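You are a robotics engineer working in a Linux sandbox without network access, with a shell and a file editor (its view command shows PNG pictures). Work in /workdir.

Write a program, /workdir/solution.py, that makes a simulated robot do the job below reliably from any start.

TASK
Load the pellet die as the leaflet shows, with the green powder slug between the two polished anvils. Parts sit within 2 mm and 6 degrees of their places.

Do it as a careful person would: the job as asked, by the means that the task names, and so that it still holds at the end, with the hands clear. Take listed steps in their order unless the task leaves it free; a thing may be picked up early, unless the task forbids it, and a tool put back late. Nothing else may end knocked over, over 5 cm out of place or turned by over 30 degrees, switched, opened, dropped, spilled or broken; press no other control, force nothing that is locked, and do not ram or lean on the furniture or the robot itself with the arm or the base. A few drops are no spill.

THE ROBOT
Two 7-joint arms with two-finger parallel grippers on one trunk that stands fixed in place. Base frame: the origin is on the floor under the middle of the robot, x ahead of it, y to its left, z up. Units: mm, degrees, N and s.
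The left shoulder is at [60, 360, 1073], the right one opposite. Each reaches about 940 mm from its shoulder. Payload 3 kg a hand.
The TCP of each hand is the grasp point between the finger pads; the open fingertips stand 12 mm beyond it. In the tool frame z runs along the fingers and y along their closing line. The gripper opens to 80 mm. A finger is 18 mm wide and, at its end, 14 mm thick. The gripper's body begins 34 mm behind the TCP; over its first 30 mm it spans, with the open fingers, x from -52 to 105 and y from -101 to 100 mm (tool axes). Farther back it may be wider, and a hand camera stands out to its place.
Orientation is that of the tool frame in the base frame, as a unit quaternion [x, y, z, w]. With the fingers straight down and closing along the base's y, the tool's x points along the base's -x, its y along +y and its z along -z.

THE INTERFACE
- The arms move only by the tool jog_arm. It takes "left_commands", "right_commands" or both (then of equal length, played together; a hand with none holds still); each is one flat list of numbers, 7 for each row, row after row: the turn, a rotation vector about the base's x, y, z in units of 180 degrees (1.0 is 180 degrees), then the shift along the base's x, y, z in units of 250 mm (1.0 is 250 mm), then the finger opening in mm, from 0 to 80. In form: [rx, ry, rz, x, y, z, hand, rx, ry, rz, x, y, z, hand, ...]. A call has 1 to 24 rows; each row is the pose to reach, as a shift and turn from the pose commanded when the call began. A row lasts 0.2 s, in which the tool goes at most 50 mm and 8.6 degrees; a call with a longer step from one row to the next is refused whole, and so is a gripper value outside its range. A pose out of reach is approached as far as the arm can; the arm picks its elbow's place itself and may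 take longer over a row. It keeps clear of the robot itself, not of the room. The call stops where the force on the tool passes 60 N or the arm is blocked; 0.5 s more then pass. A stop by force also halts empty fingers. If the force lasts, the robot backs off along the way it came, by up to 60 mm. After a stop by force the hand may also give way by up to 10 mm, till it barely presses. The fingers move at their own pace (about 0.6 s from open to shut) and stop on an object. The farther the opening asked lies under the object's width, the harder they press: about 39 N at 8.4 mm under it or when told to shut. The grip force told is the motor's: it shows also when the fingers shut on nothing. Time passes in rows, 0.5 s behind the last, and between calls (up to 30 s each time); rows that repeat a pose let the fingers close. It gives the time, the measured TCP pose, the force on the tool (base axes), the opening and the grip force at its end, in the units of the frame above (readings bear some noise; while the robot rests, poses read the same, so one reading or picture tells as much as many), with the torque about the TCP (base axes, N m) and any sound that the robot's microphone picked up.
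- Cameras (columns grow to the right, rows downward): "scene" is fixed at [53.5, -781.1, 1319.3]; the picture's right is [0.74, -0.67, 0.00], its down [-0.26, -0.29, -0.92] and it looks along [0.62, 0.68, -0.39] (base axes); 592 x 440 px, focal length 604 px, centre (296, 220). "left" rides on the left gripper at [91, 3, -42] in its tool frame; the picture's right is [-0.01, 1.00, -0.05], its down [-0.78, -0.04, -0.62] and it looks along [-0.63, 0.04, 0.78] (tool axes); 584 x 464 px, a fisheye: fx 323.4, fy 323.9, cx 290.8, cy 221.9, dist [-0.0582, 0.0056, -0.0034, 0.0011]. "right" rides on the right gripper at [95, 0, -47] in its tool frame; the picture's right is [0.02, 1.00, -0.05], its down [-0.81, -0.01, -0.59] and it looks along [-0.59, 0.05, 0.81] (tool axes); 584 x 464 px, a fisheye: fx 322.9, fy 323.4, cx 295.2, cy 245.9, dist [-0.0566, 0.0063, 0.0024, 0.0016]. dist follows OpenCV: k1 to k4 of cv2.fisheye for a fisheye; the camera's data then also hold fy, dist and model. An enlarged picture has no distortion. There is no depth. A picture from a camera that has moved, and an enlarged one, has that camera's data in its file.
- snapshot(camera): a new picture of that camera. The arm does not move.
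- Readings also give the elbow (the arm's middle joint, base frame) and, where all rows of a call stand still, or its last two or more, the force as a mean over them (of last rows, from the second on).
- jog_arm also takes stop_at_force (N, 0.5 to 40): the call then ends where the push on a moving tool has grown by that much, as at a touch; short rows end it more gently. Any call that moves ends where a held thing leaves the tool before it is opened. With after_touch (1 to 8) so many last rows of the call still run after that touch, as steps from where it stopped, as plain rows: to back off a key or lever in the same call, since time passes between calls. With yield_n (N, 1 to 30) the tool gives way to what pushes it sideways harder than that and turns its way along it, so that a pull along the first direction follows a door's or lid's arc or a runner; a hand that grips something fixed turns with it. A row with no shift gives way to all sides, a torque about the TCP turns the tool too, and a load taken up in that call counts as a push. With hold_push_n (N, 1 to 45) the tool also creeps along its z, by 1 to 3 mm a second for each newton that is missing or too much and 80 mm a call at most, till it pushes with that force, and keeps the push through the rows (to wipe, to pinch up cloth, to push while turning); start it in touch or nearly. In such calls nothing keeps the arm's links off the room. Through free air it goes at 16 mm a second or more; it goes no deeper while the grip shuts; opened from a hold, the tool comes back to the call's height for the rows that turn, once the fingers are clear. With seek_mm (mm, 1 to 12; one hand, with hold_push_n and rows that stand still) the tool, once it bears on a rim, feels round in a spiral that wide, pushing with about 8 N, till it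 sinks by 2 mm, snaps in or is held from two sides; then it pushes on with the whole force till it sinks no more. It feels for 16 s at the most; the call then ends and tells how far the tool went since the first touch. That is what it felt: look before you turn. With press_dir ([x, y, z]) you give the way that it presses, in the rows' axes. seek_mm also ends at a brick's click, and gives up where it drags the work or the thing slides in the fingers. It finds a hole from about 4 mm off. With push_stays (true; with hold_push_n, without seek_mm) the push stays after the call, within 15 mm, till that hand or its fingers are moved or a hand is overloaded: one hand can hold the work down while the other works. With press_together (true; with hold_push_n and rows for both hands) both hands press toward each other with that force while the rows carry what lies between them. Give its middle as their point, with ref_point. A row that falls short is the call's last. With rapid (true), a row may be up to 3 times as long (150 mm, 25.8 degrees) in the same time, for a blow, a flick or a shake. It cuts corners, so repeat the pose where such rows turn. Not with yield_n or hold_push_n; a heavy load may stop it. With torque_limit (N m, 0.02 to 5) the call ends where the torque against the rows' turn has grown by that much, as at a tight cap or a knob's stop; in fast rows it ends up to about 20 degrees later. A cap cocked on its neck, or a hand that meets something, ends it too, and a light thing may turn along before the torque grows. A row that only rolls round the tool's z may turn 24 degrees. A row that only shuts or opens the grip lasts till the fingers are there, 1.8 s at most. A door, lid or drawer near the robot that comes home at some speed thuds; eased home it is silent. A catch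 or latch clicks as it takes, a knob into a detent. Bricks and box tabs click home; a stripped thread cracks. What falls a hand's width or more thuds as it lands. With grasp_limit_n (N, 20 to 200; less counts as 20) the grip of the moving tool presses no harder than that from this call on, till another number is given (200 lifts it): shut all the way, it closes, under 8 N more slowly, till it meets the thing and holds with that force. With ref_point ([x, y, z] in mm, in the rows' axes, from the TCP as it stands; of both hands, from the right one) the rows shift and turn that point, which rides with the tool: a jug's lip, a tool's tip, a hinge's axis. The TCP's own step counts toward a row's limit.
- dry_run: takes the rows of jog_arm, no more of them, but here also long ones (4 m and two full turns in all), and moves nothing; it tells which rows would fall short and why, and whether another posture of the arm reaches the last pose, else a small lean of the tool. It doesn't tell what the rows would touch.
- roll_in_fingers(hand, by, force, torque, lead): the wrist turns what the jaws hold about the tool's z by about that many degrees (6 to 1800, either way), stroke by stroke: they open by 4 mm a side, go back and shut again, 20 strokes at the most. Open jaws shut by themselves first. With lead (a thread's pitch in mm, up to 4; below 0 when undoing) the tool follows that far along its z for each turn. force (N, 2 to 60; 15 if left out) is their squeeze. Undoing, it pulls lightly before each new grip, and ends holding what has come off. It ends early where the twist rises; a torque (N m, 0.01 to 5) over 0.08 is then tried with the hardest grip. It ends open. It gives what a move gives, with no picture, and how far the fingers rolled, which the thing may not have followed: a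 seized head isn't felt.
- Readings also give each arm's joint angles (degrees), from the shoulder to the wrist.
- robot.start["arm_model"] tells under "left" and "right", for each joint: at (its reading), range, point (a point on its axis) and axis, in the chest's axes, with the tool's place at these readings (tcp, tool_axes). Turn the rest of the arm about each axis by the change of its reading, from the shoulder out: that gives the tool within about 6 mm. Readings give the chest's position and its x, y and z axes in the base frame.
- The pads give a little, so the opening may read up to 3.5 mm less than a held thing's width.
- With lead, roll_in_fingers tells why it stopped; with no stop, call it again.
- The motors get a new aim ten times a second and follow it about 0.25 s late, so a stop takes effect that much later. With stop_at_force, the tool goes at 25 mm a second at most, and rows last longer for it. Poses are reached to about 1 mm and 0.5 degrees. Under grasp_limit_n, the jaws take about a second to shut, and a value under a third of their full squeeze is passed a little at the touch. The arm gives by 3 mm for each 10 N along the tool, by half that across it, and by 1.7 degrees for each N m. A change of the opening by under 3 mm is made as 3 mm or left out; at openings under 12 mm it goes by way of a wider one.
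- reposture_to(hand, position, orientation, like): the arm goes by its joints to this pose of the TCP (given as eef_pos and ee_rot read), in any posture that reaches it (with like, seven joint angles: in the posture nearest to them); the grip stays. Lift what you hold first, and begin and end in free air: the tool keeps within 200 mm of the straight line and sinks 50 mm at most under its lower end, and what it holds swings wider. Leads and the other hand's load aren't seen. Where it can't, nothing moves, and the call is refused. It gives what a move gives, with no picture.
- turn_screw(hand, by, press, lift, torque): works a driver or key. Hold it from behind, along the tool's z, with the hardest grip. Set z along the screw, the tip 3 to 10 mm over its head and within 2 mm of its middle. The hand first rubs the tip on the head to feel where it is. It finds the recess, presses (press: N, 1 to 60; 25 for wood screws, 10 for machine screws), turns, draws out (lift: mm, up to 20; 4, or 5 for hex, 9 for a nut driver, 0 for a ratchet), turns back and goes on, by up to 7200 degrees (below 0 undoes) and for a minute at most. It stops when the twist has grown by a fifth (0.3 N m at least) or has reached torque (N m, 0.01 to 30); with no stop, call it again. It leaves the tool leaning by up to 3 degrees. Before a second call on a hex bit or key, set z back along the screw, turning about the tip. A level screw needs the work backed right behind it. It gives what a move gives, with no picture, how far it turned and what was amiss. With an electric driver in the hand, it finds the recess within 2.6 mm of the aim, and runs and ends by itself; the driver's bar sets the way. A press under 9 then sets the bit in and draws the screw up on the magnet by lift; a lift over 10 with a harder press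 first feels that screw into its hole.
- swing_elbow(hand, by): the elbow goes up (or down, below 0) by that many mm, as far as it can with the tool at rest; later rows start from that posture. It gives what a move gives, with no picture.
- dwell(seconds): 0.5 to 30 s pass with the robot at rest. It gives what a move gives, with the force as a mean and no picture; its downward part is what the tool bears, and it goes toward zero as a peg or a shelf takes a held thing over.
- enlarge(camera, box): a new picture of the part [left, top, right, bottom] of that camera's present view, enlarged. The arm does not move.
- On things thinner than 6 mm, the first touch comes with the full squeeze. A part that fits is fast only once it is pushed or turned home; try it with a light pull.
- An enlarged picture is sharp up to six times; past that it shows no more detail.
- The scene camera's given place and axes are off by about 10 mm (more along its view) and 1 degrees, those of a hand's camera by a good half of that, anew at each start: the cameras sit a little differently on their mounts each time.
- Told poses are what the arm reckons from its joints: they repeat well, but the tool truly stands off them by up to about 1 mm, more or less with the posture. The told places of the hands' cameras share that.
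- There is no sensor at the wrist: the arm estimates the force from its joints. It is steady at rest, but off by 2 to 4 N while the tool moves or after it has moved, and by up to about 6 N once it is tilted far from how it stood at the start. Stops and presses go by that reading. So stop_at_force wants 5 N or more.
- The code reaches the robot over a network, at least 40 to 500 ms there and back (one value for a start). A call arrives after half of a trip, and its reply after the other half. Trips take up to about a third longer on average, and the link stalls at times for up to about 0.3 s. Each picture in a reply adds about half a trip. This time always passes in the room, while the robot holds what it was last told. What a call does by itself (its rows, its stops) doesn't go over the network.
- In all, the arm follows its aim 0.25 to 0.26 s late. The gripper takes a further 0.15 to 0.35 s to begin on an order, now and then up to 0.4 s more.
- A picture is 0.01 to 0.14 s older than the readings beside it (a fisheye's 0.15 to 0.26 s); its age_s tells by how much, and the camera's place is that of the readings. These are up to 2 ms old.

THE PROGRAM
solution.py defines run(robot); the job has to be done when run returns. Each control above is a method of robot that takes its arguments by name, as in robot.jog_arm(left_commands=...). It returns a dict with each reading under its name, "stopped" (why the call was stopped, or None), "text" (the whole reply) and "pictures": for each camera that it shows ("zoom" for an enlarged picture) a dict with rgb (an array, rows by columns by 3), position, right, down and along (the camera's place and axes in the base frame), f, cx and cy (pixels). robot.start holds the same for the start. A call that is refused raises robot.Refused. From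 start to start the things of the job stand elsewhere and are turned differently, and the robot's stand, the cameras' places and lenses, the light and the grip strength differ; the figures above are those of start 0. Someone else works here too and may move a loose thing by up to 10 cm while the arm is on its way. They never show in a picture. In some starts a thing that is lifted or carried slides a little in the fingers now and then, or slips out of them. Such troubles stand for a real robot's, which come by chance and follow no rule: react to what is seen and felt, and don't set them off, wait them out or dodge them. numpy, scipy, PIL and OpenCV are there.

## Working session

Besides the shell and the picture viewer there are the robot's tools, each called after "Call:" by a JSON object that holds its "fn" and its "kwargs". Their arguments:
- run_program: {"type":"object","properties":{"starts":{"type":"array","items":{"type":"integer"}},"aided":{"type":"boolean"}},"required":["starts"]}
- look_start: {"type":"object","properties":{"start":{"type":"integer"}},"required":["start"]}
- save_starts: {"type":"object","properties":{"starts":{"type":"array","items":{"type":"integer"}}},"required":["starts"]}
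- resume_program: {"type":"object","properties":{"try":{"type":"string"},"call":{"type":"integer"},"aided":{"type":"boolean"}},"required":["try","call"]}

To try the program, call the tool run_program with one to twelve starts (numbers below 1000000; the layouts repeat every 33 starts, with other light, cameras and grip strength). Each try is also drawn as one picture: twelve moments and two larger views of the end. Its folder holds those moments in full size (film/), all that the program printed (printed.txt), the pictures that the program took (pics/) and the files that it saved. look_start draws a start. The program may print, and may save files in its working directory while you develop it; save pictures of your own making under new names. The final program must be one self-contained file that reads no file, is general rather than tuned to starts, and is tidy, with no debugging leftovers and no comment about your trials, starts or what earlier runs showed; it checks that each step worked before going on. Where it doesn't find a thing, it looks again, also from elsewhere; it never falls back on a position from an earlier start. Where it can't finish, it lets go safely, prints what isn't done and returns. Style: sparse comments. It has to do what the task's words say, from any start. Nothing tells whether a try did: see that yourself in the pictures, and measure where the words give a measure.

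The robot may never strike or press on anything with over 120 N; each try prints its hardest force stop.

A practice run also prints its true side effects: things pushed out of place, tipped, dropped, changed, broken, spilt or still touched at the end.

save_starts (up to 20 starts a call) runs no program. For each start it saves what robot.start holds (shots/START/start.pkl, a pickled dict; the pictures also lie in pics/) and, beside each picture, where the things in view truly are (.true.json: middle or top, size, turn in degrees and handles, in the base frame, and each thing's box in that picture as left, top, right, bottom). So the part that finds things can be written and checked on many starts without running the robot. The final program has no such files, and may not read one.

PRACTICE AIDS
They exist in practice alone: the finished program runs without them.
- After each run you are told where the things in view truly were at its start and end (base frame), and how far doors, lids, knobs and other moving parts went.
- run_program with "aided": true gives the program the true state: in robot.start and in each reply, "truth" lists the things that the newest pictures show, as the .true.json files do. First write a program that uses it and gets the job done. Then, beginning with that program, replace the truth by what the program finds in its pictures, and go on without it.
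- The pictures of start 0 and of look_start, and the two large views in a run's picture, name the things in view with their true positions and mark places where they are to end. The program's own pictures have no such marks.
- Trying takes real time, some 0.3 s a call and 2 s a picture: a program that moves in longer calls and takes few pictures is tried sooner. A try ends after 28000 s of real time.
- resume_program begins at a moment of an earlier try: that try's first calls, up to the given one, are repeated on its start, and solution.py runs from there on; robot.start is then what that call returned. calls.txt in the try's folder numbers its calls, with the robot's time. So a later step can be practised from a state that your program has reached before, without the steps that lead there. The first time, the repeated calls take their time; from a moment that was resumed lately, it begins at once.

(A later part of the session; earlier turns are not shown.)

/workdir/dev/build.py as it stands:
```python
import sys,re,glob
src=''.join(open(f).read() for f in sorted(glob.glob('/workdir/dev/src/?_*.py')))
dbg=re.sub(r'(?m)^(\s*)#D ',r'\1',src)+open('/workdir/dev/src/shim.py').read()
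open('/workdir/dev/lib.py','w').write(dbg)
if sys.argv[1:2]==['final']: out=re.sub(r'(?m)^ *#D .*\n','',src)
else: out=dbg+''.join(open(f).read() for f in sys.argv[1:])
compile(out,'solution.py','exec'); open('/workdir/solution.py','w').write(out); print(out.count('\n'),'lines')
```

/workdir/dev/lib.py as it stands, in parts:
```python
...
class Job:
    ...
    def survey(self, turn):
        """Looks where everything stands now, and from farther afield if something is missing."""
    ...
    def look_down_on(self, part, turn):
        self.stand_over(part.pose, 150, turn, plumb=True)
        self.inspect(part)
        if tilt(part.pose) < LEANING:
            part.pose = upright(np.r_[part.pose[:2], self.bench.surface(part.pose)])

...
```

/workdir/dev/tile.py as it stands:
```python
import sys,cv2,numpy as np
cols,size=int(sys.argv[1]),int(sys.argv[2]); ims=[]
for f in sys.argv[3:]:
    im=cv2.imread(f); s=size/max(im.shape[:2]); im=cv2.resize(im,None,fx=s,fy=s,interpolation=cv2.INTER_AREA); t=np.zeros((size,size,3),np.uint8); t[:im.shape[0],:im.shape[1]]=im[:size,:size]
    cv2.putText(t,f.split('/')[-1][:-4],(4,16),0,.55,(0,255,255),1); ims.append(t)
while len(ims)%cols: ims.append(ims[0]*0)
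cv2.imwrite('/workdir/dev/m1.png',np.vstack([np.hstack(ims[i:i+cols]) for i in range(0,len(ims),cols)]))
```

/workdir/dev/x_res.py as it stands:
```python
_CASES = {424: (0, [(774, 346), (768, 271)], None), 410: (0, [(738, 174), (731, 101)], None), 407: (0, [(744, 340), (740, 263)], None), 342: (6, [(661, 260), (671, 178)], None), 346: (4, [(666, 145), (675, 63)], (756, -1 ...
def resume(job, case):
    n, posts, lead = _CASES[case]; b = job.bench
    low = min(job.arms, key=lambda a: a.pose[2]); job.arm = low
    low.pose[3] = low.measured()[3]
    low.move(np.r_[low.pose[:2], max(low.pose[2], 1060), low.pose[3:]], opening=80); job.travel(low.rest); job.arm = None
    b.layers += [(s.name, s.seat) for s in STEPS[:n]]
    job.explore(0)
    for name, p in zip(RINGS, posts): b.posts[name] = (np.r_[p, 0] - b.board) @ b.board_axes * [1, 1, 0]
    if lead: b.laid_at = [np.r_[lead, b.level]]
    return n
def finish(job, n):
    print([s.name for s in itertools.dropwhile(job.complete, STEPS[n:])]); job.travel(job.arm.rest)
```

Call:
{"fn": "run_program", "kwargs": {"starts": [429,430,431,432,433,434]}}

```text
start 429: the program ran to its end; ended at 458 s after 333 calls; force stops 0; side effects: none; picture: runs/089_start429/film.png
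truly, at the start (base frame, mm): die foot middle [674.0, -72.0, 864.0], turned -161.0 degrees; large seal ring middle [661.0, 263.0, 869.0], turned -4.0 degrees; polished anvil middle [629.0, 105.0, 866.0], turned -113.0 degrees; die barrel middle [762.0, 256.0, 881.0], turned 99.0 degrees; green powder slug middle [667.0, 59.0, 864.0], turned -169.0 degrees; polished anvil middle [728.0, 99.0, 866.0], turned -60.0 degrees; long plunger middle [716.0, 31.0, 882.0], turned -51.0 degrees; small seal ring middle [658.0, 180.0, 869.0], turned -7.0 degrees; die parts board middle [700.0, 147.0, 860.0], turned -92.0 degrees; die leaflet middle [686.0, -392.0, 982.0], turned -90.0 degrees; balance power switch middle [907.0, 251.0, 895.0], turned to -7.0 degrees (shut -7.0, open 7.0); balance tare button middle [909.0, 122.0, 896.0], slid to -0.0 (shut 0.0, open 3.0)
truly, at the end (base frame, mm): die foot middle [674.0, -71.0, 864.0], turned -161.0 degrees; large seal ring middle [671.0, -63.0, 870.0], turned -11.0 degrees; die barrel middle [671.0, -63.0, 896.0], turned 96.0 degrees; long plunger middle [671.0, -63.0, 939.0], turned -52.0 degrees; small seal ring middle [671.0, -63.0, 921.0], turned 7.0 degrees; die leaflet middle [686.0, -392.0, 982.0], turned -90.0 degrees
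truly, parts that move: balance power switch turns from -7 (shut) to 7 (open) degrees: -7 at the start, -7 to -7 on the way, -7 at the end; balance tare button slides from 0 (shut) to 3 (open) mm: -0 at the start, -0 to -0 on the way, -0 at the end; hot plate stirrer heat dial turns from 0 (shut) to 240 (open) degrees: 200.2 at the start, 200.2 to 200.2 on the way, 200.2 at the end; hot plate stirrer power switch turns from -7 (shut) to 7 (open) degrees: -7 at the start, -7 to -7 on the way, -7 at the end; hot plate stirrer speed dial turns from 0 (shut) to 240 (open) degrees: 101.3 at the start, 101.3 to 101.3 on the way, 101.3 at the end; balance pan slides from -1 (shut) to 6 (open) mm: -0 at the start, -0 to -0 on the way, -0 at the end; main bench first top drawer slides from 0 (shut) to 370 (open) mm: 0 at the start, 0 to 0 on the way, 0 at the end
The die is loaded.

start 430: the program ran to its end; ended at 508 s after 312 calls; force stops 0; side effects: none; picture: runs/089_start430/film.png
truly, at the start (base frame, mm): die foot middle [682.0, -169.0, 872.0], turned -14.0 degrees; large seal ring middle [687.0, 146.0, 877.0], turned -169.0 degrees; polished anvil middle [772.0, 0.0, 875.0], turned 179.0 degrees; die barrel middle [761.0, 170.0, 892.0], turned -177.0 degrees; green powder slug middle [681.0, -18.0, 873.0], turned 153.0 degrees; polished anvil middle [712.0, -74.0, 875.0], turned 157.0 degrees; long plunger middle [763.0, -76.0, 893.0], turned -144.0 degrees; small seal ring middle [692.0, 72.0, 877.0], turned 3.0 degrees; die parts board middle [734.0, 47.0, 867.0], turned -87.0 degrees; die leaflet middle [688.0, -485.0, 988.0], turned -94.0 degrees; balance power switch middle [888.0, 158.0, 906.0], turned to -7.0 degrees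 (shut -7.0, open 7.0); balance tare button middle [891.0, 16.0, 907.0], slid to -0.0 (shut 0.0, open 3.0); glass rod middle [859.0, -152.0, 859.0], turned -92.0 degrees; hot plate stirrer speed dial middle [904.0, -236.0, 913.0], turned to 22.0 degrees (shut 0.0, open 240.0); hot plate stirrer power switch middle [908.0, -184.0, 905.0], turned to -7.0 degrees (shut -7.0, open 7.0)
truly, at the end (base frame, mm): die foot middle [683.0, -168.0, 872.0], turned -14.0 degrees; large seal ring middle [680.0, -178.0, 879.0], turned -177.0 degrees; polished anvil middle [681.0, -178.0, 921.0], turned 117.0 degrees; die barrel middle [681.0, -178.0, 908.0], turned 177.0 degrees; green powder slug middle [681.0, -178.0, 906.0], turned 148.0 degrees; long plunger middle [681.0, -178.0, 956.0], turned -147.0 degrees; small seal ring middle [680.0, -177.0, 936.0], turned 11.0 degrees; die leaflet middle [688.0, -485.0, 988.0], turned -94.0 degrees
truly, parts that move: balance power switch turns from -7 (shut) to 7 (open) degrees: -7 at the start, -7 to -7 on the way, -7 at the end; balance tare button slides from 0 (shut) to 3 (open) mm: -0 at the start, -0 to -0 on the way, -0 at the end; hot plate stirrer speed dial turns from 0 (shut) to 240 (open) degrees: 22 at the start, 22 to 22 on the way, 22 at the end; hot plate stirrer power switch turns from -7 (shut) to 7 (open) degrees: -7 at the start, -7 to -7 on the way, -7 at the end; hot plate stirrer heat dial turns from 0 (shut) to 240 (open) degrees: 82.8 at the start, 82.8 to 82.8 on the way, 82.8 at the end; balance pan slides from -1 (shut) to 6 (open) mm: 0 at the start, 0 to 0 on the way, 0 at the end; main bench first top drawer slides from 0 (shut) to 370 (open) mm: 28.3 at the start, 28.3 to 28.3 on the way, 28.3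 at the end
The die is loaded.

start 431: the program ran to its end; ended at 521 s after 327 calls; force stops 0; side effects: none; picture: runs/089_start431/film.png
truly, at the start (base frame, mm): die foot middle [706.0, -221.0, 860.0], turned 143.0 degrees; large seal ring middle [710.0, 159.0, 864.0], turned -2.0 degrees; polished anvil middle [681.0, 35.0, 862.0], turned 156.0 degrees; die barrel middle [790.0, 159.0, 878.0], turned 3.0 degrees; green powder slug middle [678.0, -48.0, 860.0], turned -68.0 degrees; polished anvil middle [784.0, 26.0, 862.0], turned 152.0 degrees; long plunger middle [747.0, -56.0, 879.0], turned 133.0 degrees; small seal ring middle [698.0, 81.0, 864.0], turned 171.0 degrees; die leaflet middle [662.0, -489.0, 978.0], turned -95.0 degrees; chalk suspension tube middle [862.0, -350.0, 897.0], turned -97.0 degrees; chalk suspension tube middle [854.0, -424.0, 897.0], turned -97.0 degrees; hot plate stirrer speed dial middle [894.0, -246.0, 900.0], turned to 6.0 degrees (shut 0.0, open 240.0); settled oxide tube middle [845.0, -499.0, 897.0], turned -97.0 degrees; yellow tube rack middle [852.0, -443.0, 869.0], turned -97.0 degrees; die parts board middle [735.0, 46.0, 855.0], turned -99.0 degrees; wax tube middle [841.0, -536.0, 897.0], turned -97.0 degrees
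truly, at the end (base frame, mm): die foot middle [706.0, -221.0, 860.0], turned 143.0 degrees; large seal ring middle [711.0, -214.0, 867.0], turned -38.0 degrees; polished anvil middle [711.0, -214.0, 878.0], turned 150.0 degrees; die barrel middle [711.0, -213.0, 893.0], turned -10.0 degrees; green powder slug middle [712.0, -213.0, 892.0], turned -104.0 degrees; polished anvil middle [711.0, -214.0, 905.0], turned 73.0 degrees; long plunger middle [711.0, -214.0, 937.0], turned 122.0 degrees; small seal ring middle [711.0, -214.0, 918.0], turned 162.0 degrees; die leaflet middle [662.0, -489.0, 978.0], turned -95.0 degrees
truly, parts that move: hot plate stirrer speed dial turns from 0 (shut) to 240 (open) degrees: 6 at the start, 6 to 6 on the way, 6 at the end; balance tare button slides from 0 (shut) to 3 (open) mm: -0 at the start, -0 to -0 on the way, -0 at the end; balance power switch turns from -7 (shut) to 7 (open) degrees: -7 at the start, -7 to -7 on the way, -7 at the end; hot plate stirrer heat dial turns from 0 (shut) to 240 (open) degrees: 107.9 at the start, 107.9 to 107.9 on the way, 107.9 at the end; hot plate stirrer power switch turns from -7 (shut) to 7 (open) degrees: -7 at the start, -7 to -7 on the way, -7 at the end; balance pan slides from -1 (shut) to 6 (open) mm: -0 at the start, -0 to -0 on the way, -0 at the end; main bench first top drawer slides from 0 (shut) to 370 (open) mm: 0 at the start, 0 to 0 on the way, 0 at the end
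Trying again: the small ring slipped out of the fingers.
The die is loaded.

start 432: the program ran to its end; ended at 480 s after 272 calls; force stops 0; side effects: none; picture: runs/089_start432/film.png
truly, at the start (base frame, mm): die foot middle [749.0, -226.0, 867.0], turned -104.0 degrees; large seal ring middle [724.0, 97.0, 870.0], turned -151.0 degrees; polished anvil middle [714.0, -28.0, 868.0], turned -149.0 degrees; die barrel middle [794.0, 76.0, 885.0], turned 122.0 degrees; green powder slug middle [793.0, -60.0, 866.0], turned -47.0 degrees; polished anvil middle [731.0, -122.0, 868.0], turned -105.0 degrees; long plunger middle [789.0, -117.0, 886.0], turned 112.0 degrees; small seal ring middle [720.0, 17.0, 870.0], turned 4.0 degrees; die parts board middle [761.0, -13.0, 860.0], turned -91.0 degrees; balance power switch middle [998.0, 124.0, 900.0], turned to -7.0 degrees (shut -7.0, open 7.0); die leaflet middle [781.0, -523.0, 983.0], turned -91.0 degrees; balance tare button middle [997.0, -17.0, 901.0], slid to -0.0 (shut 0.0, open 3.0)
truly, at the end (base frame, mm): die foot middle [750.0, -225.0, 867.0], turned -105.0 degrees; large seal ring middle [742.0, -223.0, 874.0], turned -157.0 degrees; polished anvil middle [741.0, -223.0, 916.0], turned -150.0 degrees; die barrel middle [741.0, -223.0, 902.0], turned 90.0 degrees; green powder slug middle [741.0, -223.0, 901.0], turned -91.0 degrees; polished anvil middle [741.0, -223.0, 886.0], turned -106.0 degrees; long plunger middle [741.0, -223.0, 951.0], turned 104.0 degrees; small seal ring middle [741.0, -222.0, 931.0], turned -5.0 degrees
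truly, parts that move: balance power switch turns from -7 (shut) to 7 (open) degrees: -7 at the start, -7 to -7 on the way, -7 at the end; balance tare button slides from 0 (shut) to 3 (open) mm: -0 at the start, -0 to -0 on the way, -0 at the end; hot plate stirrer heat dial turns from 0 (shut) to 240 (open) degrees: 81.5 at the start, 81.5 to 81.5 on the way, 81.5 at the end; hot plate stirrer power switch turns from -7 (shut) to 7 (open) degrees: -7 at the start, -7 to -7 on the way, -7 at the end; hot plate stirrer speed dial turns from 0 (shut) to 240 (open) degrees: 222.1 at the start, 222.1 to 222.1 on the way, 222.1 at the end; main bench first top drawer slides from 0 (shut) to 370 (open) mm: 0 at the start, 0 to 0 on the way, 0 at the end
Trying again: the slug slipped out of the fingers.
The die is loaded.

start 433: the program ran to its end; ended at 490 s after 327 calls; force stops 0; side effects: none; picture: runs/089_start433/film.png
truly, at the start (base frame, mm): die foot middle [653.0, -202.0, 867.0], turned -56.0 degrees; large seal ring middle [693.0, 114.0, 873.0], turned -179.0 degrees; polished anvil middle [666.0, -34.0, 870.0], turned 47.0 degrees; die barrel middle [761.0, 116.0, 885.0], turned -152.0 degrees; green powder slug middle [783.0, -21.0, 868.0], turned 165.0 degrees; polished anvil middle [683.0, -77.0, 870.0], turned -13.0 degrees; long plunger middle [749.0, -85.0, 886.0], turned 162.0 degrees; small seal ring middle [690.0, 34.0, 873.0], turned -2.0 degrees; die leaflet middle [625.0, -514.0, 985.0], turned -97.0 degrees; die parts board middle [730.0, 3.0, 863.0], turned -92.0 degrees; balance power switch middle [932.0, 86.0, 898.0], turned to -7.0 degrees (shut -7.0, open 7.0); chalk suspension tube middle [839.0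, -384.0, 906.0], turned -97.0 degrees; chalk suspension tube middle [830.0, -462.0, 906.0], turned -97.0 degrees; hot plate stirrer speed dial middle [867.0, -285.0, 908.0], turned to 156.2 degrees (shut 0.0, open 240.0); balance tare button middle [918.0, -42.0, 899.0], slid to -0.0 (shut 0.0, open 3.0); settled oxide tube middle [820.0, -539.0, 906.0], turned -97.0 degrees
truly, at the end (base frame, mm): die foot middle [654.0, -201.0, 867.0], turned -56.0 degrees; large seal ring middle [646.0, -207.0, 874.0], turned -174.0 degrees; polished anvil middle [647.0, -206.0, 911.0], turned 43.0 degrees; die barrel middle [647.0, -206.0, 899.0], turned -152.0 degrees; green powder slug middle [647.0, -207.0, 898.0], turned 107.0 degrees; long plunger middle [647.0, -206.0, 942.0], turned 164.0 degrees; small seal ring middle [647.0, -207.0, 924.0], turned 8.0 degrees; die leaflet middle [625.0, -514.0, 985.0], turned -97.0 degrees
truly, parts that move: balance power switch turns from -7 (shut) to 7 (open) degrees: -7 at the start, -7 to -7 on the way, -7 at the end; hot plate stirrer speed dial turns from 0 (shut) to 240 (open) degrees: 156.2 at the start, 156.2 to 156.2 on the way, 156.2 at the end; balance tare button slides from 0 (shut) to 3 (open) mm: -0 at the start, -0 to -0 on the way, -0 at the end; hot plate stirrer heat dial turns from 0 (shut) to 240 (open) degrees: 190.1 at the start, 190.1 to 190.1 on the way, 190.1 at the end; hot plate stirrer power switch turns from -7 (shut) to 7 (open) degrees: -7 at the start, -7 to -7 on the way, -7 at the end; balance pan slides from -1 (shut) to 6 (open) mm: -0 at the start, -0 to -0 on the way, -0 at the end; main bench first top drawer slides from 0 (shut) to 370 (open) mm: 0 at the start, 0 to 0 on the way,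 0 at the end
Trying again: the large ring sticks to a finger.
The die is loaded.

start 434: the program ran to its end; ended at 621 s after 370 calls; force stops 0; side effects: none; picture: runs/089_start434/film.png
truly, at the start (base frame, mm): die foot middle [741.0, -18.0, 873.0], turned 108.0 degrees; large seal ring middle [412.0, -106.0, 878.0], turned 95.0 degrees; polished anvil middle [527.0, 19.0, 875.0], turned -66.0 degrees; die barrel middle [378.0, -48.0, 891.0], turned -157.0 degrees; green powder slug middle [595.0, -28.0, 873.0], turned -123.0 degrees; polished anvil middle [535.0, -64.0, 875.0], turned 19.0 degrees; long plunger middle [604.0, 39.0, 892.0], turned 18.0 degrees; small seal ring middle [484.0, -74.0, 878.0], turned 94.0 degrees; balance tare button middle [503.0, 185.0, 905.0], slid to -0.0 (shut 0.0, open 3.0); hot plate stirrer heat dial middle [633.0, 193.0, 917.0], turned to 163.2 degrees (shut 0.0, open 240.0); balance pan middle [397.0, 290.0, 938.0], slid to -0.0 (shut -1.0, open 6.0); hot plate stirrer power switch middle [685.0, 209.0, 909.0], turned to -7.0 degrees (shut -7.0, open 7.0); hot plate stirrer middle [655.0, 320.0, 1047.0], turned 15.0 degrees; balance middle [410.0, 253.0, 892.0], turned 19.0 degrees; balance power switch middle [379.0, 139.0, 905.0], turned to -7.0 degrees (shut -7.0, open 7.0); hot plate stirrer speed dial middle [739.0, 223.0, 917.0], turned to 34.4 degrees (shut 0.0, open 240.0)
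truly, at the end (base frame, mm): die foot middle [741.0, -20.0, 873.0], turned 108.0 degrees; large seal ring middle [751.0, -16.0, 880.0], turned 170.0 degrees; polished anvil middle [750.0, -17.0, 891.0], turned 99.0 degrees; die barrel middle [750.0, -17.0, 906.0], turned 164.0 degrees; green powder slug middle [751.0, -17.0, 905.0], turned -137.0 degrees; polished anvil middle [751.0, -17.0, 919.0], turned 15.0 degrees; long plunger middle [750.0, -17.0, 951.0], turned 24.0 degrees; small seal ring middle [750.0, -17.0, 932.0], turned 117.0 degrees; balance pan middle [397.0, 290.0, 938.0], slid to -0.0 (shut -1.0, open 6.0); balance middle [410.0, 253.0, 892.0], turned 19.0 degrees; balance tare button middle [503.0, 185.0, 905.0], slid to -0.0 (shut 0.0, open 3.0); balance power switch middle [379.0, 139.0, 905.0], turned to -7.0 degrees (shut -7.0, open 7.0); hot plate stirrer middle [655.0, 320.0, 1047.0], turned 15.0 degrees; hot plate stirrer heat dial middle [633.0, 193.0, 917.0], turned to 163.2 degrees (shut 0.0, open 240.0)
truly, parts that move: balance tare button slides from 0 (shut) to 3 (open) mm: -0 at the start, -0 to -0 on the way, -0 at the end; hot plate stirrer heat dial turns from 0 (shut) to 240 (open) degrees: 163.2 at the start, 163.2 to 163.2 on the way, 163.2 at the end; balance pan slides from -1 (shut) to 6 (open) mm: -0 at the start, -0 to -0 on the way, -0 at the end; hot plate stirrer power switch turns from -7 (shut) to 7 (open) degrees: -7 at the start, -7 to -7 on the way, -7 at the end; balance power switch turns from -7 (shut) to 7 (open) degrees: -7 at the start, -7 to -7 on the way, -7 at the end; hot plate stirrer speed dial turns from 0 (shut) to 240 (open) degrees: 34.4 at the start, 34.4 to 34.4 on the way, 34.4 at the end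; main bench first top drawer slides from 0 (shut) to 370 (open) mm: 61.5 at the start, 61.5 to 61.5 on the way, 61.5 at the end
Trying again: the anvil is not where it was seen.
Trying again: the anvil slipped out of the fingers.
Trying again: the anvil slipped out of the fingers.
Trying again: the small ring slipped out of the fingers.
The die is loaded.
```

Call:
{"fn": "run_program", "kwargs": {"starts": [435,436,437,438,439,440]}}

```text
start 435: the program ran to its end; ended at 875 s after 460 calls; force stops 0; side effects: none; picture: runs/090_start435/film.png
truly, at the start (base frame, mm): die foot middle [759.0, -92.0, 876.0], turned 175.0 degrees; large seal ring middle [722.0, 232.0, 879.0], turned 155.0 degrees; polished anvil middle [709.0, 66.0, 877.0], turned 81.0 degrees; die barrel middle [801.0, 196.0, 895.0], turned 91.0 degrees; green powder slug middle [684.0, 27.0, 875.0], turned 64.0 degrees; polished anvil middle [777.0, 97.0, 877.0], turned 56.0 degrees; long plunger middle [784.0, 31.0, 896.0], turned -155.0 degrees; small seal ring middle [715.0, 155.0, 879.0], turned -28.0 degrees; die leaflet middle [756.0, -387.0, 992.0], turned -98.0 degrees; die parts board middle [754.0, 123.0, 870.0], turned -96.0 degrees
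truly, at the end (base frame, mm): die foot middle [759.0, -93.0, 876.0], turned 175.0 degrees; large seal ring middle [760.0, -83.0, 883.0], turned -83.0 degrees; die barrel middle [760.0, -83.0, 912.0], turned 88.0 degrees; long plunger middle [760.0, -83.0, 962.0], turned -155.0 degrees; small seal ring middle [760.0, -83.0, 941.0], turned -39.0 degrees
truly, parts that move: hot plate stirrer heat dial turns from 0 (shut) to 240 (open) degrees: 134.8 at the start, 134.8 to 134.8 on the way, 134.8 at the end; balance tare button slides from 0 (shut) to 3 (open) mm: -0 at the start, -0 to -0 on the way, -0 at the end; hot plate stirrer power switch turns from -7 (shut) to 7 (open) degrees: -7 at the start, -7 to -7 on the way, -7 at the end; hot plate stirrer speed dial turns from 0 (shut) to 240 (open) degrees: 122.9 at the start, 122.9 to 122.9 on the way, 122.9 at the end; balance power switch turns from -7 (shut) to 7 (open) degrees: -7 at the start, -7 to -7 on the way, -7 at the end; main bench first top drawer slides from 0 (shut) to 370 (open) mm: 0 at the start, 0 to 0 on the way, 0 at the end; main bench first upper drawer slides from 0 (shut) to 370 (open) mm: 34.6 at the start, 34.6 to 34.6 on the way, 34.6 at the end
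Trying again: the small ring slipped out of the fingers.
Trying again: the small ring slipped out of the fingers.
The die is loaded.

start 436: the program ran to its end; ended at 471 s after 330 calls; force stops 0; side effects: none; picture: runs/090_start436/film.png
truly, at the start (base frame, mm): die foot middle [740.0, -5.0, 874.0], turned 79.0 degrees; large seal ring middle [757.0, 339.0, 881.0], turned 168.0 degrees; polished anvil middle [723.0, 167.0, 878.0], turned -103.0 degrees; die barrel middle [829.0, 341.0, 893.0], turned -18.0 degrees; green powder slug middle [720.0, 93.0, 876.0], turned 24.0 degrees; polished anvil middle [809.0, 149.0, 878.0], turned -62.0 degrees; long plunger middle [807.0, 108.0, 894.0], turned 166.0 degrees; small seal ring middle [743.0, 255.0, 881.0], turned 171.0 degrees; die leaflet middle [820.0, -296.0, 992.0], turned -86.0 degrees; die parts board middle [778.0, 217.0, 871.0], turned -99.0 degrees; chalk suspension tube middle [973.0, -136.0, 908.0], turned -84.0 degrees; chalk suspension tube middle [980.0, -206.0, 908.0], turned -84.0 degrees
truly, at the end (base frame, mm): die foot middle [740.0, -4.0, 874.0], turned 72.0 degrees; large seal ring middle [748.0, -8.0, 880.0], turned -20.0 degrees; die barrel middle [748.0, -7.0, 905.0], turned -14.0 degrees; long plunger middle [748.0, -7.0, 949.0], turned 162.0 degrees; small seal ring middle [748.0, -7.0, 931.0], turned 178.0 degrees
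truly, parts that move: balance tare button slides from 0 (shut) to 3 (open) mm: -0 at the start, -0 to -0 on the way, -0 at the end; balance power switch turns from -7 (shut) to 7 (open) degrees: -7 at the start, -7 to -7 on the way, -7 at the end; hot plate stirrer heat dial turns from 0 (shut) to 240 (open) degrees: 63.9 at the start, 63.9 to 63.9 on the way, 63.9 at the end; hot plate stirrer power switch turns from -7 (shut) to 7 (open) degrees: -7 at the start, -7 to -7 on the way, -7 at the end; balance pan slides from -1 (shut) to 6 (open) mm: 0 at the start, 0 to 0 on the way, 0 at the end; hot plate stirrer speed dial turns from 0 (shut) to 240 (open) degrees: 93.3 at the start, 93.3 to 93.3 on the way, 93.3 at the end; main bench first top drawer slides from 0 (shut) to 370 (open) mm: 0 at the start, 0 to 0 on the way, 0 at the end
Trying again: the large ring is not between the fingers.
Trying again: there is no free way for the hand.
Trying again: the large ring is not where it was seen.
The die is loaded.

start 437: the program ran to its end; ended at 404 s after 246 calls; force stops 0; side effects: none; picture: runs/090_start437/film.png
truly, at the start (base frame, mm): die foot middle [743.0, -14.0, 875.0], turned -11.0 degrees; large seal ring middle [701.0, 341.0, 877.0], turned 2.0 degrees; polished anvil middle [714.0, 177.0, 876.0], turned 116.0 degrees; die barrel middle [800.0, 343.0, 893.0], turned -125.0 degrees; green powder slug middle [708.0, 131.0, 874.0], turned 29.0 degrees; polished anvil middle [767.0, 194.0, 876.0], turned -21.0 degrees; long plunger middle [769.0, 127.0, 894.0], turned 92.0 degrees; small seal ring middle [701.0, 259.0, 877.0], turned -166.0 degrees; die leaflet middle [773.0, -303.0, 990.0], turned -85.0 degrees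; die parts board middle [745.0, 230.0, 868.0], turned -89.0 degrees; chalk suspension tube middle [948.0, -215.0, 908.0], turned -88.0 degrees; chalk suspension tube middle [946.0, -142.0, 908.0], turned -88.0 degrees; settled oxide tube middle [950.0, -289.0, 908.0], turned -88.0 degrees; yellow tube rack middle [949.0, -234.0, 881.0], turned -88.0 degrees; wax tube middle [951.0, -326.0, 908.0], turned -88.0 degrees; hot plate stirrer speed dial middle [961.0, -34.0, 913.0], turned to 127.0 degrees (shut 0.0, open 240.0)
truly, at the end (base frame, mm): die foot middle [745.0, -14.0, 875.0], turned -11.0 degrees; large seal ring middle [743.0, -24.0, 882.0], turned -28.0 degrees; die barrel middle [743.0, -24.0, 911.0], turned -137.0 degrees; long plunger middle [743.0, -23.0, 960.0], turned 89.0 degrees; small seal ring middle [743.0, -24.0, 939.0], turned -164.0 degrees
truly, parts that move: hot plate stirrer speed dial turns from 0 (shut) to 240 (open) degrees: 127 at the start, 127 to 127 on the way, 127 at the end; balance tare button slides from 0 (shut) to 3 (open) mm: -0 at the start, -0 to -0 on the way, -0 at the end; balance power switch turns from -7 (shut) to 7 (open) degrees: -7 at the start, -7 to -7 on the way, -7 at the end; hot plate stirrer heat dial turns from 0 (shut) to 240 (open) degrees: 158.3 at the start, 158.3 to 158.3 on the way, 158.3 at the end; hot plate stirrer power switch turns from -7 (shut) to 7 (open) degrees: -7 at the start, -7 to -7 on the way, -7 at the end; main bench first top drawer slides from 0 (shut) to 370 (open) mm: 0 at the start, 0 to 0 on the way, 0 at the end; balance pan slides from -1 (shut) to 6 (open) mm: -0 at the start, -0 to -0 on the way, -0 at the end
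The die is loaded.

start 438: the program ran to its end; ended at 431 s after 265 calls; force stops 0; side effects: none; picture: runs/090_start438/film.png
truly, at the start (base frame, mm): die foot middle [621.0, -174.0, 868.0], turned 130.0 degrees; large seal ring middle [652.0, 179.0, 873.0], turned 174.0 degrees; polished anvil middle [618.0, 31.0, 870.0], turned -126.0 degrees; die barrel middle [717.0, 155.0, 887.0], turned -137.0 degrees; green powder slug middle [705.0, 49.0, 868.0], turned 14.0 degrees; polished anvil middle [637.0, -25.0, 870.0], turned 162.0 degrees; long plunger middle [717.0, -24.0, 888.0], turned 69.0 degrees; small seal ring middle [642.0, 103.0, 873.0], turned -4.0 degrees; die leaflet middle [668.0, -471.0, 984.0], turned -95.0 degrees; die parts board middle [682.0, 69.0, 863.0], turned -97.0 degrees; chalk suspension tube middle [850.0, -326.0, 904.0], turned -96.0 degrees; chalk suspension tube middle [841.0, -401.0, 904.0], turned -96.0 degrees; settled oxide tube middle [833.0, -477.0, 904.0], turned -96.0 degrees
truly, at the end (base frame, mm): die foot middle [622.0, -173.0, 868.0], turned 129.0 degrees; large seal ring middle [630.0, -167.0, 875.0], turned -135.0 degrees; die barrel middle [629.0, -167.0, 902.0], turned -139.0 degrees; long plunger middle [630.0, -168.0, 949.0], turned 71.0 degrees; small seal ring middle [630.0, -168.0, 930.0], turned 6.0 degrees; die leaflet middle [668.0, -471.0, 984.0], turned -95.0 degrees
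truly, parts that move: balance tare button slides from 0 (shut) to 3 (open) mm: -0 at the start, -0 to -0 on the way, -0 at the end; balance power switch turns from -7 (shut) to 7 (open) degrees: -7 at the start, -7 to -7 on the way, -7 at the end; hot plate stirrer heat dial turns from 0 (shut) to 240 (open) degrees: 82.9 at the start, 82.9 to 82.9 on the way, 82.9 at the end; hot plate stirrer power switch turns from -7 (shut) to 7 (open) degrees: -7 at the start, -7 to -7 on the way, -7 at the end; hot plate stirrer speed dial turns from 0 (shut) to 240 (open) degrees: 178.1 at the start, 178.1 to 178.1 on the way, 178.1 at the end; main bench first top drawer slides from 0 (shut) to 370 (open) mm: 0 at the start, 0 to 0 on the way, 0 at the end; balance pan slides from -1 (shut) to 6 (open) mm: 0 at the start, 0 to 0 on the way, 0 at the end
The die is loaded.

start 439: the program ran to its end; ended at 818 s after 474 calls; force stops 0; side effects: none; picture: runs/090_start439/film.png
truly, at the start (base frame, mm): die foot middle [743.0, 30.0, 870.0], turned -32.0 degrees; large seal ring middle [698.0, 351.0, 876.0], turned -170.0 degrees; polished anvil middle [713.0, 191.0, 873.0], turned 136.0 degrees; die barrel middle [766.0, 384.0, 890.0], turned 7.0 degrees; green powder slug middle [736.0, 151.0, 871.0], turned -165.0 degrees; polished anvil middle [797.0, 242.0, 873.0], turned -71.0 degrees; long plunger middle [803.0, 168.0, 891.0], turned -43.0 degrees; small seal ring middle [716.0, 271.0, 876.0], turned 175.0 degrees; die leaflet middle [800.0, -284.0, 987.0], turned -84.0 degrees; die parts board middle [757.0, 248.0, 866.0], turned -78.0 degrees; chalk suspension tube middle [970.0, -180.0, 902.0], turned -83.0 degrees; hot plate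 stirrer speed dial middle [957.0, -3.0, 914.0], turned to 66.4 degrees (shut 0.0, open 240.0); settled oxide tube middle [978.0, -249.0, 902.0], turned -83.0 degrees
truly, at the end (base frame, mm): die foot middle [743.0, 29.0, 870.0], turned -32.0 degrees; large seal ring middle [739.0, 21.0, 878.0], turned -167.0 degrees; die barrel middle [739.0, 22.0, 905.0], turned 2.0 degrees; long plunger middle [739.0, 22.0, 953.0], turned -46.0 degrees; small seal ring middle [817.0, 79.0, 857.0], turned -23.0 degrees
truly, parts that move: hot plate stirrer speed dial turns from 0 (shut) to 240 (open) degrees: 66.4 at the start, 66.4 to 66.4 on the way, 66.4 at the end; balance tare button slides from 0 (shut) to 3 (open) mm: -0 at the start, -0 to -0 on the way, -0 at the end; hot plate stirrer heat dial turns from 0 (shut) to 240 (open) degrees: 98.6 at the start, 98.6 to 98.6 on the way, 98.6 at the end; balance power switch turns from -7 (shut) to 7 (open) degrees: -7 at the start, -7 to -7 on the way, -7 at the end; hot plate stirrer power switch turns from -7 (shut) to 7 (open) degrees: -7 at the start, -7 to -7 on the way, -7 at the end; balance pan slides from -1 (shut) to 6 (open) mm: -0 at the start, -0 to -0 on the way, -0 at the end; main bench first top drawer slides from 0 (shut) to 370 (open) mm: 0 at the start, 0 to 0 on the way, 0 at the end
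Trying again: the slug is not where it was seen.
Trying again: the small ring slipped out of the fingers.
Trying again: the small ring slipped out of the fingers.
Trying again: the small ring slipped out of the fingers.
Trying again: the small ring slipped out of the fingers.
Trying again: the small ring is out of reach.
Trying again: the small ring is out of reach.
Trying again: the small ring is out of reach.
Trying again: the small ring is out of reach.
Trying again: the small ring is out of reach.
Trying again: the small ring is out of reach.
Trying again: the small ring is out of reach.
Trying again: the small ring is out of reach.
Not put in: small ring.

start 440: the program ran to its end; ended at 448 s after 296 calls; force stops 0; side effects: none; picture: runs/090_start440/film.png
truly, at the start (base frame, mm): die foot middle [711.0, -13.0, 873.0], turned 138.0 degrees; large seal ring middle [744.0, 340.0, 879.0], turned -179.0 degrees; polished anvil middle [740.0, 184.0, 876.0], turned -95.0 degrees; die barrel middle [812.0, 318.0, 891.0], turned -21.0 degrees; green powder slug middle [711.0, 132.0, 874.0], turned -117.0 degrees; polished anvil middle [794.0, 180.0, 876.0], turned 112.0 degrees; long plunger middle [805.0, 140.0, 892.0], turned 127.0 degrees; small seal ring middle [740.0, 263.0, 879.0], turned 177.0 degrees; die parts board middle [779.0, 232.0, 870.0], turned -93.0 degrees; die leaflet middle [818.0, -280.0, 991.0], turned -86.0 degrees
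truly, at the end (base frame, mm): die foot middle [711.0, -14.0, 873.0], turned 137.0 degrees; large seal ring middle [717.0, -8.0, 879.0], turned -123.0 degrees; die barrel middle [716.0, -7.0, 904.0], turned -23.0 degrees; long plunger middle [716.0, -8.0, 946.0], turned 126.0 degrees; small seal ring middle [716.0, -8.0, 928.0], turned -180.0 degrees
truly, parts that move: balance tare button slides from 0 (shut) to 3 (open) mm: -0 at the start, -0 to -0 on the way, -0 at the end; balance power switch turns from -7 (shut) to 7 (open) degrees: -7 at the start, -7 to -7 on the way, -7 at the end; hot plate stirrer heat dial turns from 0 (shut) to 240 (open) degrees: 134.5 at the start, 134.5 to 134.5 on the way, 134.5 at the end; hot plate stirrer power switch turns from -7 (shut) to 7 (open) degrees: -7 at the start, -7 to -7 on the way, -7 at the end; hot plate stirrer speed dial turns from 0 (shut) to 240 (open) degrees: 21.8 at the start, 21.8 to 21.8 on the way, 21.8 at the end; balance pan slides from -1 (shut) to 6 (open) mm: 0 at the start, 0 to 0 on the way, 0 at the end; main bench first top drawer slides from 0 (shut) to 370 (open) mm: 0 at the start, 0 to 0 on the way, 0 at the end
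Trying again: the slug is not where it was seen.
The die is loaded.
```

```bash
cd /workdir && cp solution.py dev/solution_090.py && cp -r dev/src dev/src_bak_090 && ls runs/090_start439/pics | grep png | sort -n | awk -F_ '$1>270' | tr '\n' ' '; echo; awk '$4!="jog_arm" && $1>225 {printf "%s:%s:%s ", $1,$2,substr($4,1,3)}' runs/090_start439/calls.txt; ls runs/090_start439
```

```text
272_zoom.png 277_left.png 280_left.png 283_zoom.png 289_zoom.png 294_zoom.png 299_zoom.png 302_left.png 305_left.png 309_zoom.png 326_zoom.png 330_zoom.png 334_left.png 337_left.png 345_zoom.png 352_zoom.png 356_left.png 361_left.png 365_zoom.png 371_zoom.png 377_left.png 381_left.png 384_zoom.png 390_zoom.png 393_zoom.png 398_left.png 402_left.png 406_zoom.png 409_zoom.png 414_left.png 418_left.png 422_zoom.png 428_zoom.png 435_left.png 438_left.png 442_zoom.png 446_zoom.png 450_left.png 453_left.png 457_zoom.png 460_zoom.png 464_left.png 468_left.png 473_zoom.png 476_zoom.png 480_left.png 483_left.png 488_zoom.png 492_zoom.png 498_left.png 501_left.png 505_zoom.png 509_zoom.png 513_left.png 516_left.png 521_zoom.png 524_zoom.png 
228:370.1:enl 233:378.4:enl 237:384.9:sna 240:388.4:sna 243:393.1:enl 249:402.7:enl 253:408.6:enl 258:416.8:enl 261:420.8:sna 264:424.3:sna 267:428.7:enl 283:455.1:enl 287:462.2:enl 291:468.0:sna 294:471.7:sna 301:482.1:enl 308:492.9:enl 312:499.6:sna 316:504.4:sna 320:511.1:enl 326:520.7:enl 331:529.2:sna 335:534.0:sna 338:539.1:enl 344:548.8:enl 347:554.2:enl 351:561.5:sna 355:566.4:sna 359:575.9:enl 362:580.9:enl 366:591.4:sna 370:596.3:sna 374:607.5:enl 380:616.0:enl 386:629.1:sna 389:632.8:sna 390:635.0:rep 393:641.9:enl 397:653.3:enl 400:660.5:sna 403:664.1:sna 407:675.4:enl 410:679.9:enl 414:692.4:sna 417:695.9:sna 422:709.8:enl 425:714.7:enl 429:724.1:sna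 432:727.7:sna 436:738.8:enl 440:744.8:enl 446:756.9:sna 449:760.5:sna 453:771.9:enl 456:776.8:enl 460:786.5:sna 463:790.1:sna 464:792.3:rep 468:803.6:enl 471:808.2:enl calls.txt
film
film.png
pics
printed.txt
solution.py
```

View /workdir/runs/090_start439/film.png

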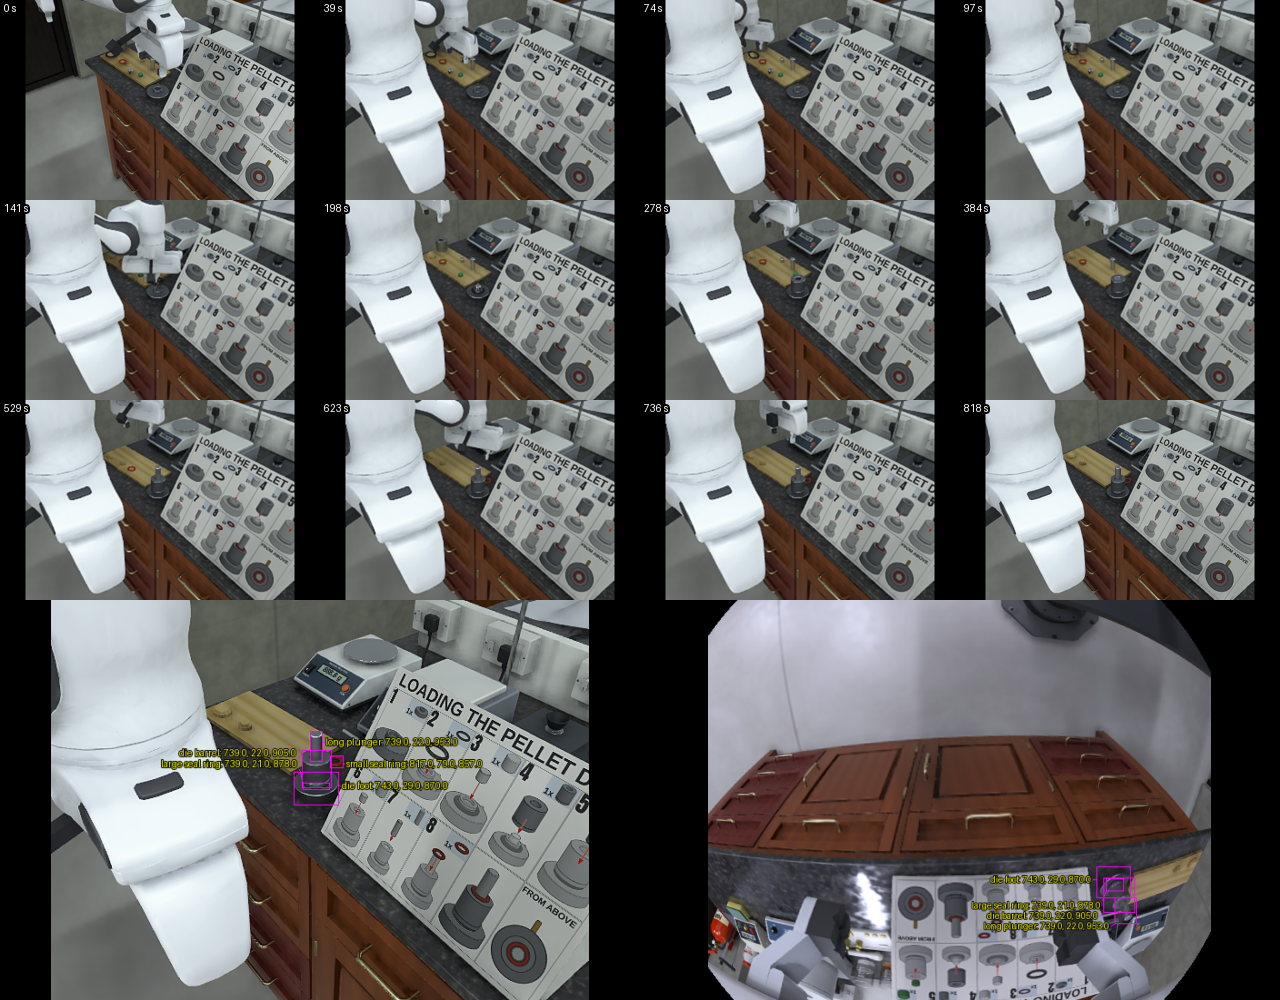

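```bash
cd /workdir && P=runs/090_start439/pics && python3 dev/tile.py 4 320 $P/{309,326,330,345,352,365,371,384,390,393,406,409}_zoom.png; sed -n 335,349p runs/090_start439/calls.txt | tr '\n' ';'
```

```text
335 534.0 s snapshot;336 537.5 s jog_arm;337 538.8 s jog_arm;338 539.1 s enlarge;339 541.0 s jog_arm;340 542.8 s jog_arm;341 544.1 s jog_arm;342 546.0 s jog_arm;343 548.4 s jog_arm;344 548.8 s enlarge;345 552.6 s jog_arm;346 553.9 s jog_arm;347 554.2 s enlarge;348 558.6 s jog_arm;349 559.9 s jog_arm;
```

View /workdir/dev/m1.png

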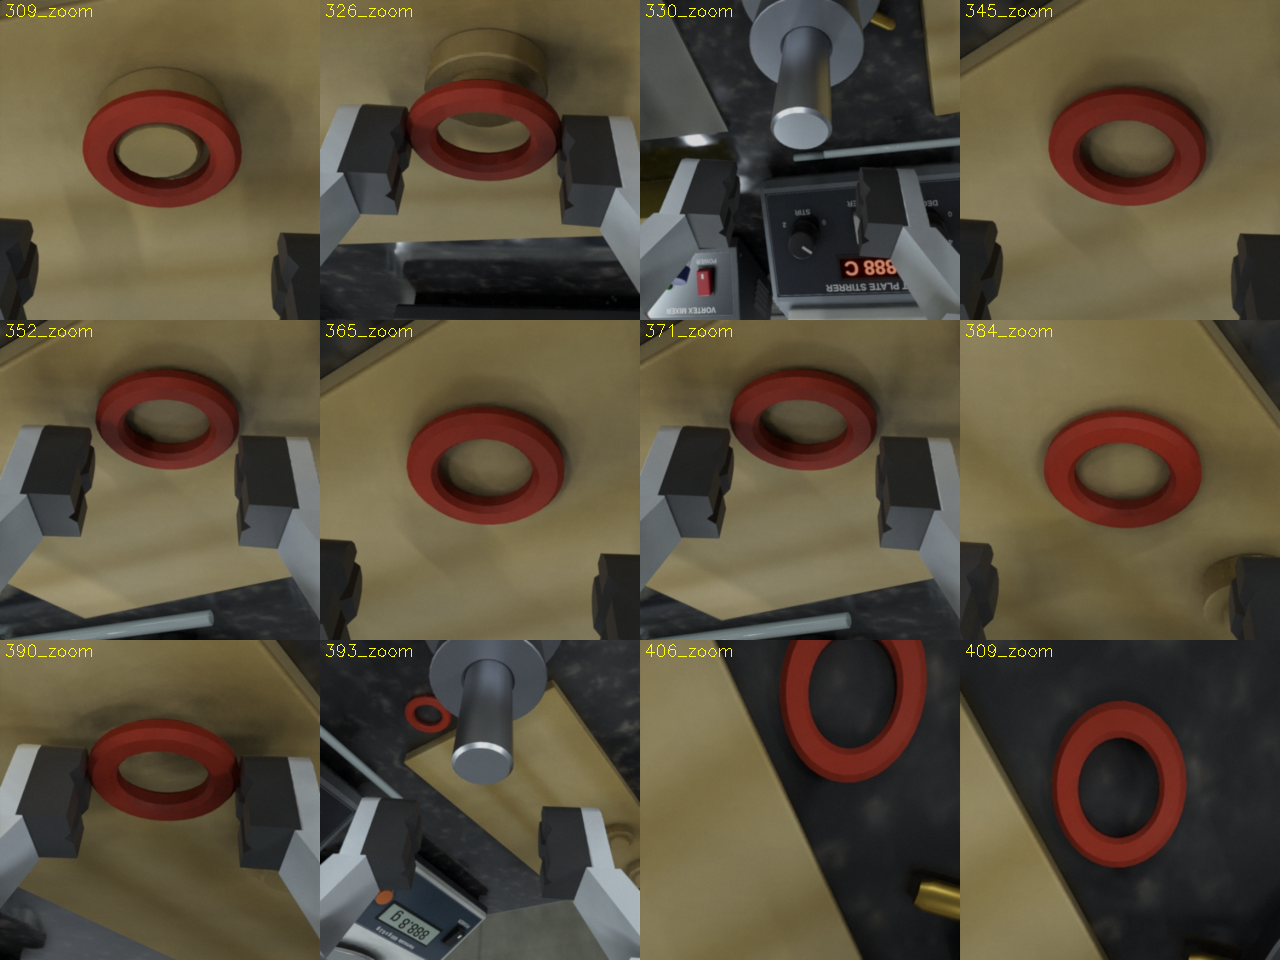

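```bash
cd /workdir && cat dev/ringstat.py; python3 - <<'EOF'
import glob,re
rows=[]
for f in sorted(glob.glob('/workdir/runs/0[4-8]*_start*/out.txt')):
    L=open(f).read().splitlines()
    for i,l in enumerate(L):
        if 'in air' in l:
            touch=L[i-1]
            nxt=[x for x in L[i+1:i+12] if 'load small ring' in x or 'in air' in x]
            loads=[]
            for x in nxt:
                if 'in air' in x: break
                loads.append(('H' if ' True ' in x else 'x'))
            rows.append((f.split('/')[3],touch.split('touch')[-1].split()[-3:],l.split('in air')[-1].split(),''.join(loads)))
print(len(rows))
from collections import Counter
print(Counter(r[3] for r in rows))
for r in rows:
    if 'x' in r[3]: print(r)
import numpy as np
ok=np.array([[float(r[1][-1]),float(r[2][1])] for r in rows if r[3].startswith('HH')])
print(np.percentile(ok,[0,10,25,50,75,90,100],axis=0).T.round(2))
EOF
```

```text
import glob,re,sys,numpy as np
rows=[]
for f in sorted(glob.glob('/workdir/runs/*/out.txt')):
    if int(f.split('/')[3][:3])<int(sys.argv[1]): continue
    L=open(f).read().splitlines()
    for i,l in enumerate(L):
        w=l.split()
        if len(w)==6 and w[2]=='gripped' and float(w[5])<8:
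            ins=[x for x in L[max(0,i-5):i] if ' inspect large' in x]
            if not ins: continue
            t=re.search(r'tilt (\d+)',ins[-1]); t=int(t[1]) if t else 0; t=min(t,180-t); e=re.search(r'ERR\[(.*?)\]',ins[-1]); res='ok'; t2=None
            for x in L[i+1:i+14]:
                if ' load large' in x and t2 is None: m=re.search(r'tilt (\d+)',x); t2=int(m[1]) if m else 0
                if 'SETBACK' in x and ('slipped' in x or 'between' in x): res='miss' if 'between' in x else 'slip+%d'%(int(x.split()[0])-int(w[0])); break
                if ' clings' in x or 'CLINGS' in x or 'lowered' in x or 'weigh' in x: break
            rows.append((f.split('/')[3],t,t2,float(w[3]),float(w[4]),float(w[5]),float(e[1].split()[2]) if e else 0,res))
for name,R in (('tilted',[r for r in rows if r[1]>4]),('level',[r for r in rows if r[1]<=4])):
    print(name,len(R),'bad',sum(r[-1]!='ok' for r in R))
    for r in R:
        if r[-1]!='ok': print('  ',r)
R=[r for r in rows if r[1]>4]
for lo,hi in ((5,12),(12,17),(17,21),(21,23),(23,50)):
    S=[r for r in R if lo<=r[1]<hi]; print(lo,hi,len(S),sum(r[-1]!='ok' for r in S))
93
Counter({'HH': 61, 'x': 15, '': 11, 'Hx': 6})
('048_start26', ['33', '33.10', '0.600'], ['32.70', '0.100'], 'x')
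('048_start66', ['32', '32.00', '1.600'], ['31.80', '0.600'], 'Hx')
('048_start73', ['31', '31.20', '0.800'], ['31.20', '1.000'], 'Hx')
('048_start73', ['31', '31.80', '1.700'], ['31.20', '0.800'], 'Hx')
('048_start73', ['31', '31.50', '1.400'], ['31.50', '0.800'], 'Hx')
('048_start73', ['31', '31.20', '1.100'], ['31.00', '0.100'], 'x')
('049_start11', ['31', '30.90', '1.600'], ['30.60', '0.100'], 'x')
('049_start30', ['36', '36.20', '0.400'], ['36.10', '0.000'], 'x')
('049_start30', ['36', '36.20', '0.600'], ['36.00', '0.200'], 'x')
('055_start4', ['31', '31.30', '1.300'], ['31.00', '0.000'], 'x')
('056_start6', ['36', '36.50', '1.300'], ['36.30', '1.100'], 'Hx')
('056_start6', ['36', '35.90', '1.300'], ['35.40', '0.000'], 'x')
('060_start122', ['33', '32.90', '0.500'], ['32.90', '0.200'], 'x')
('060_start122', ['33', '32.90', '0.500'], ['32.90', '0.100'], 'x')
('060_start122', ['34', '34.00', '0.500'], ['34.00', '0.000'], 'x')
('060_start124', ['31', '31.00', '0.600'], ['31.00', '0.100'], 'x')
('060_start124', ['31', '30.70', '0.500'], ['30.70', '0.100'], 'x')
('060_start124', ['31', '31.20', '0.500'], ['31.20', '0.000'], 'Hx')
('068_start106', ['32', '31.70', '0.400'], ['31.70', '0.100'], 'x')
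('071_start122', ['33', '33.30', '1.000'], ['33.30', '0.100'], 'x')
('071_start122', ['33', '33.30', '1.100'], ['33.30', '0.000'], 'x')
[[0.4 0.5 0.7 1.1 1.3 1.4 1.9]
 [0.1 0.3 0.4 0.8 1.1 1.2 1.3]]
```

```bash
cd /workdir && sed -i '1s/_CASES = {/_CASES = {439: (6, [(698, 351), (716, 271)], None), /' dev/x_res.py && cat > dev/x_a.py <<'EOF'
def experiment(job):
    resume(job, 439)
    job.survey(0)
    job.look_down_on(job.bench.parts[0], 0)
    job.look_down_on(job.bench.parts[0], 0)
EOF
python3 dev/build.py dev/x_res.py dev/x_a.py
```

```text
1892 lines
```

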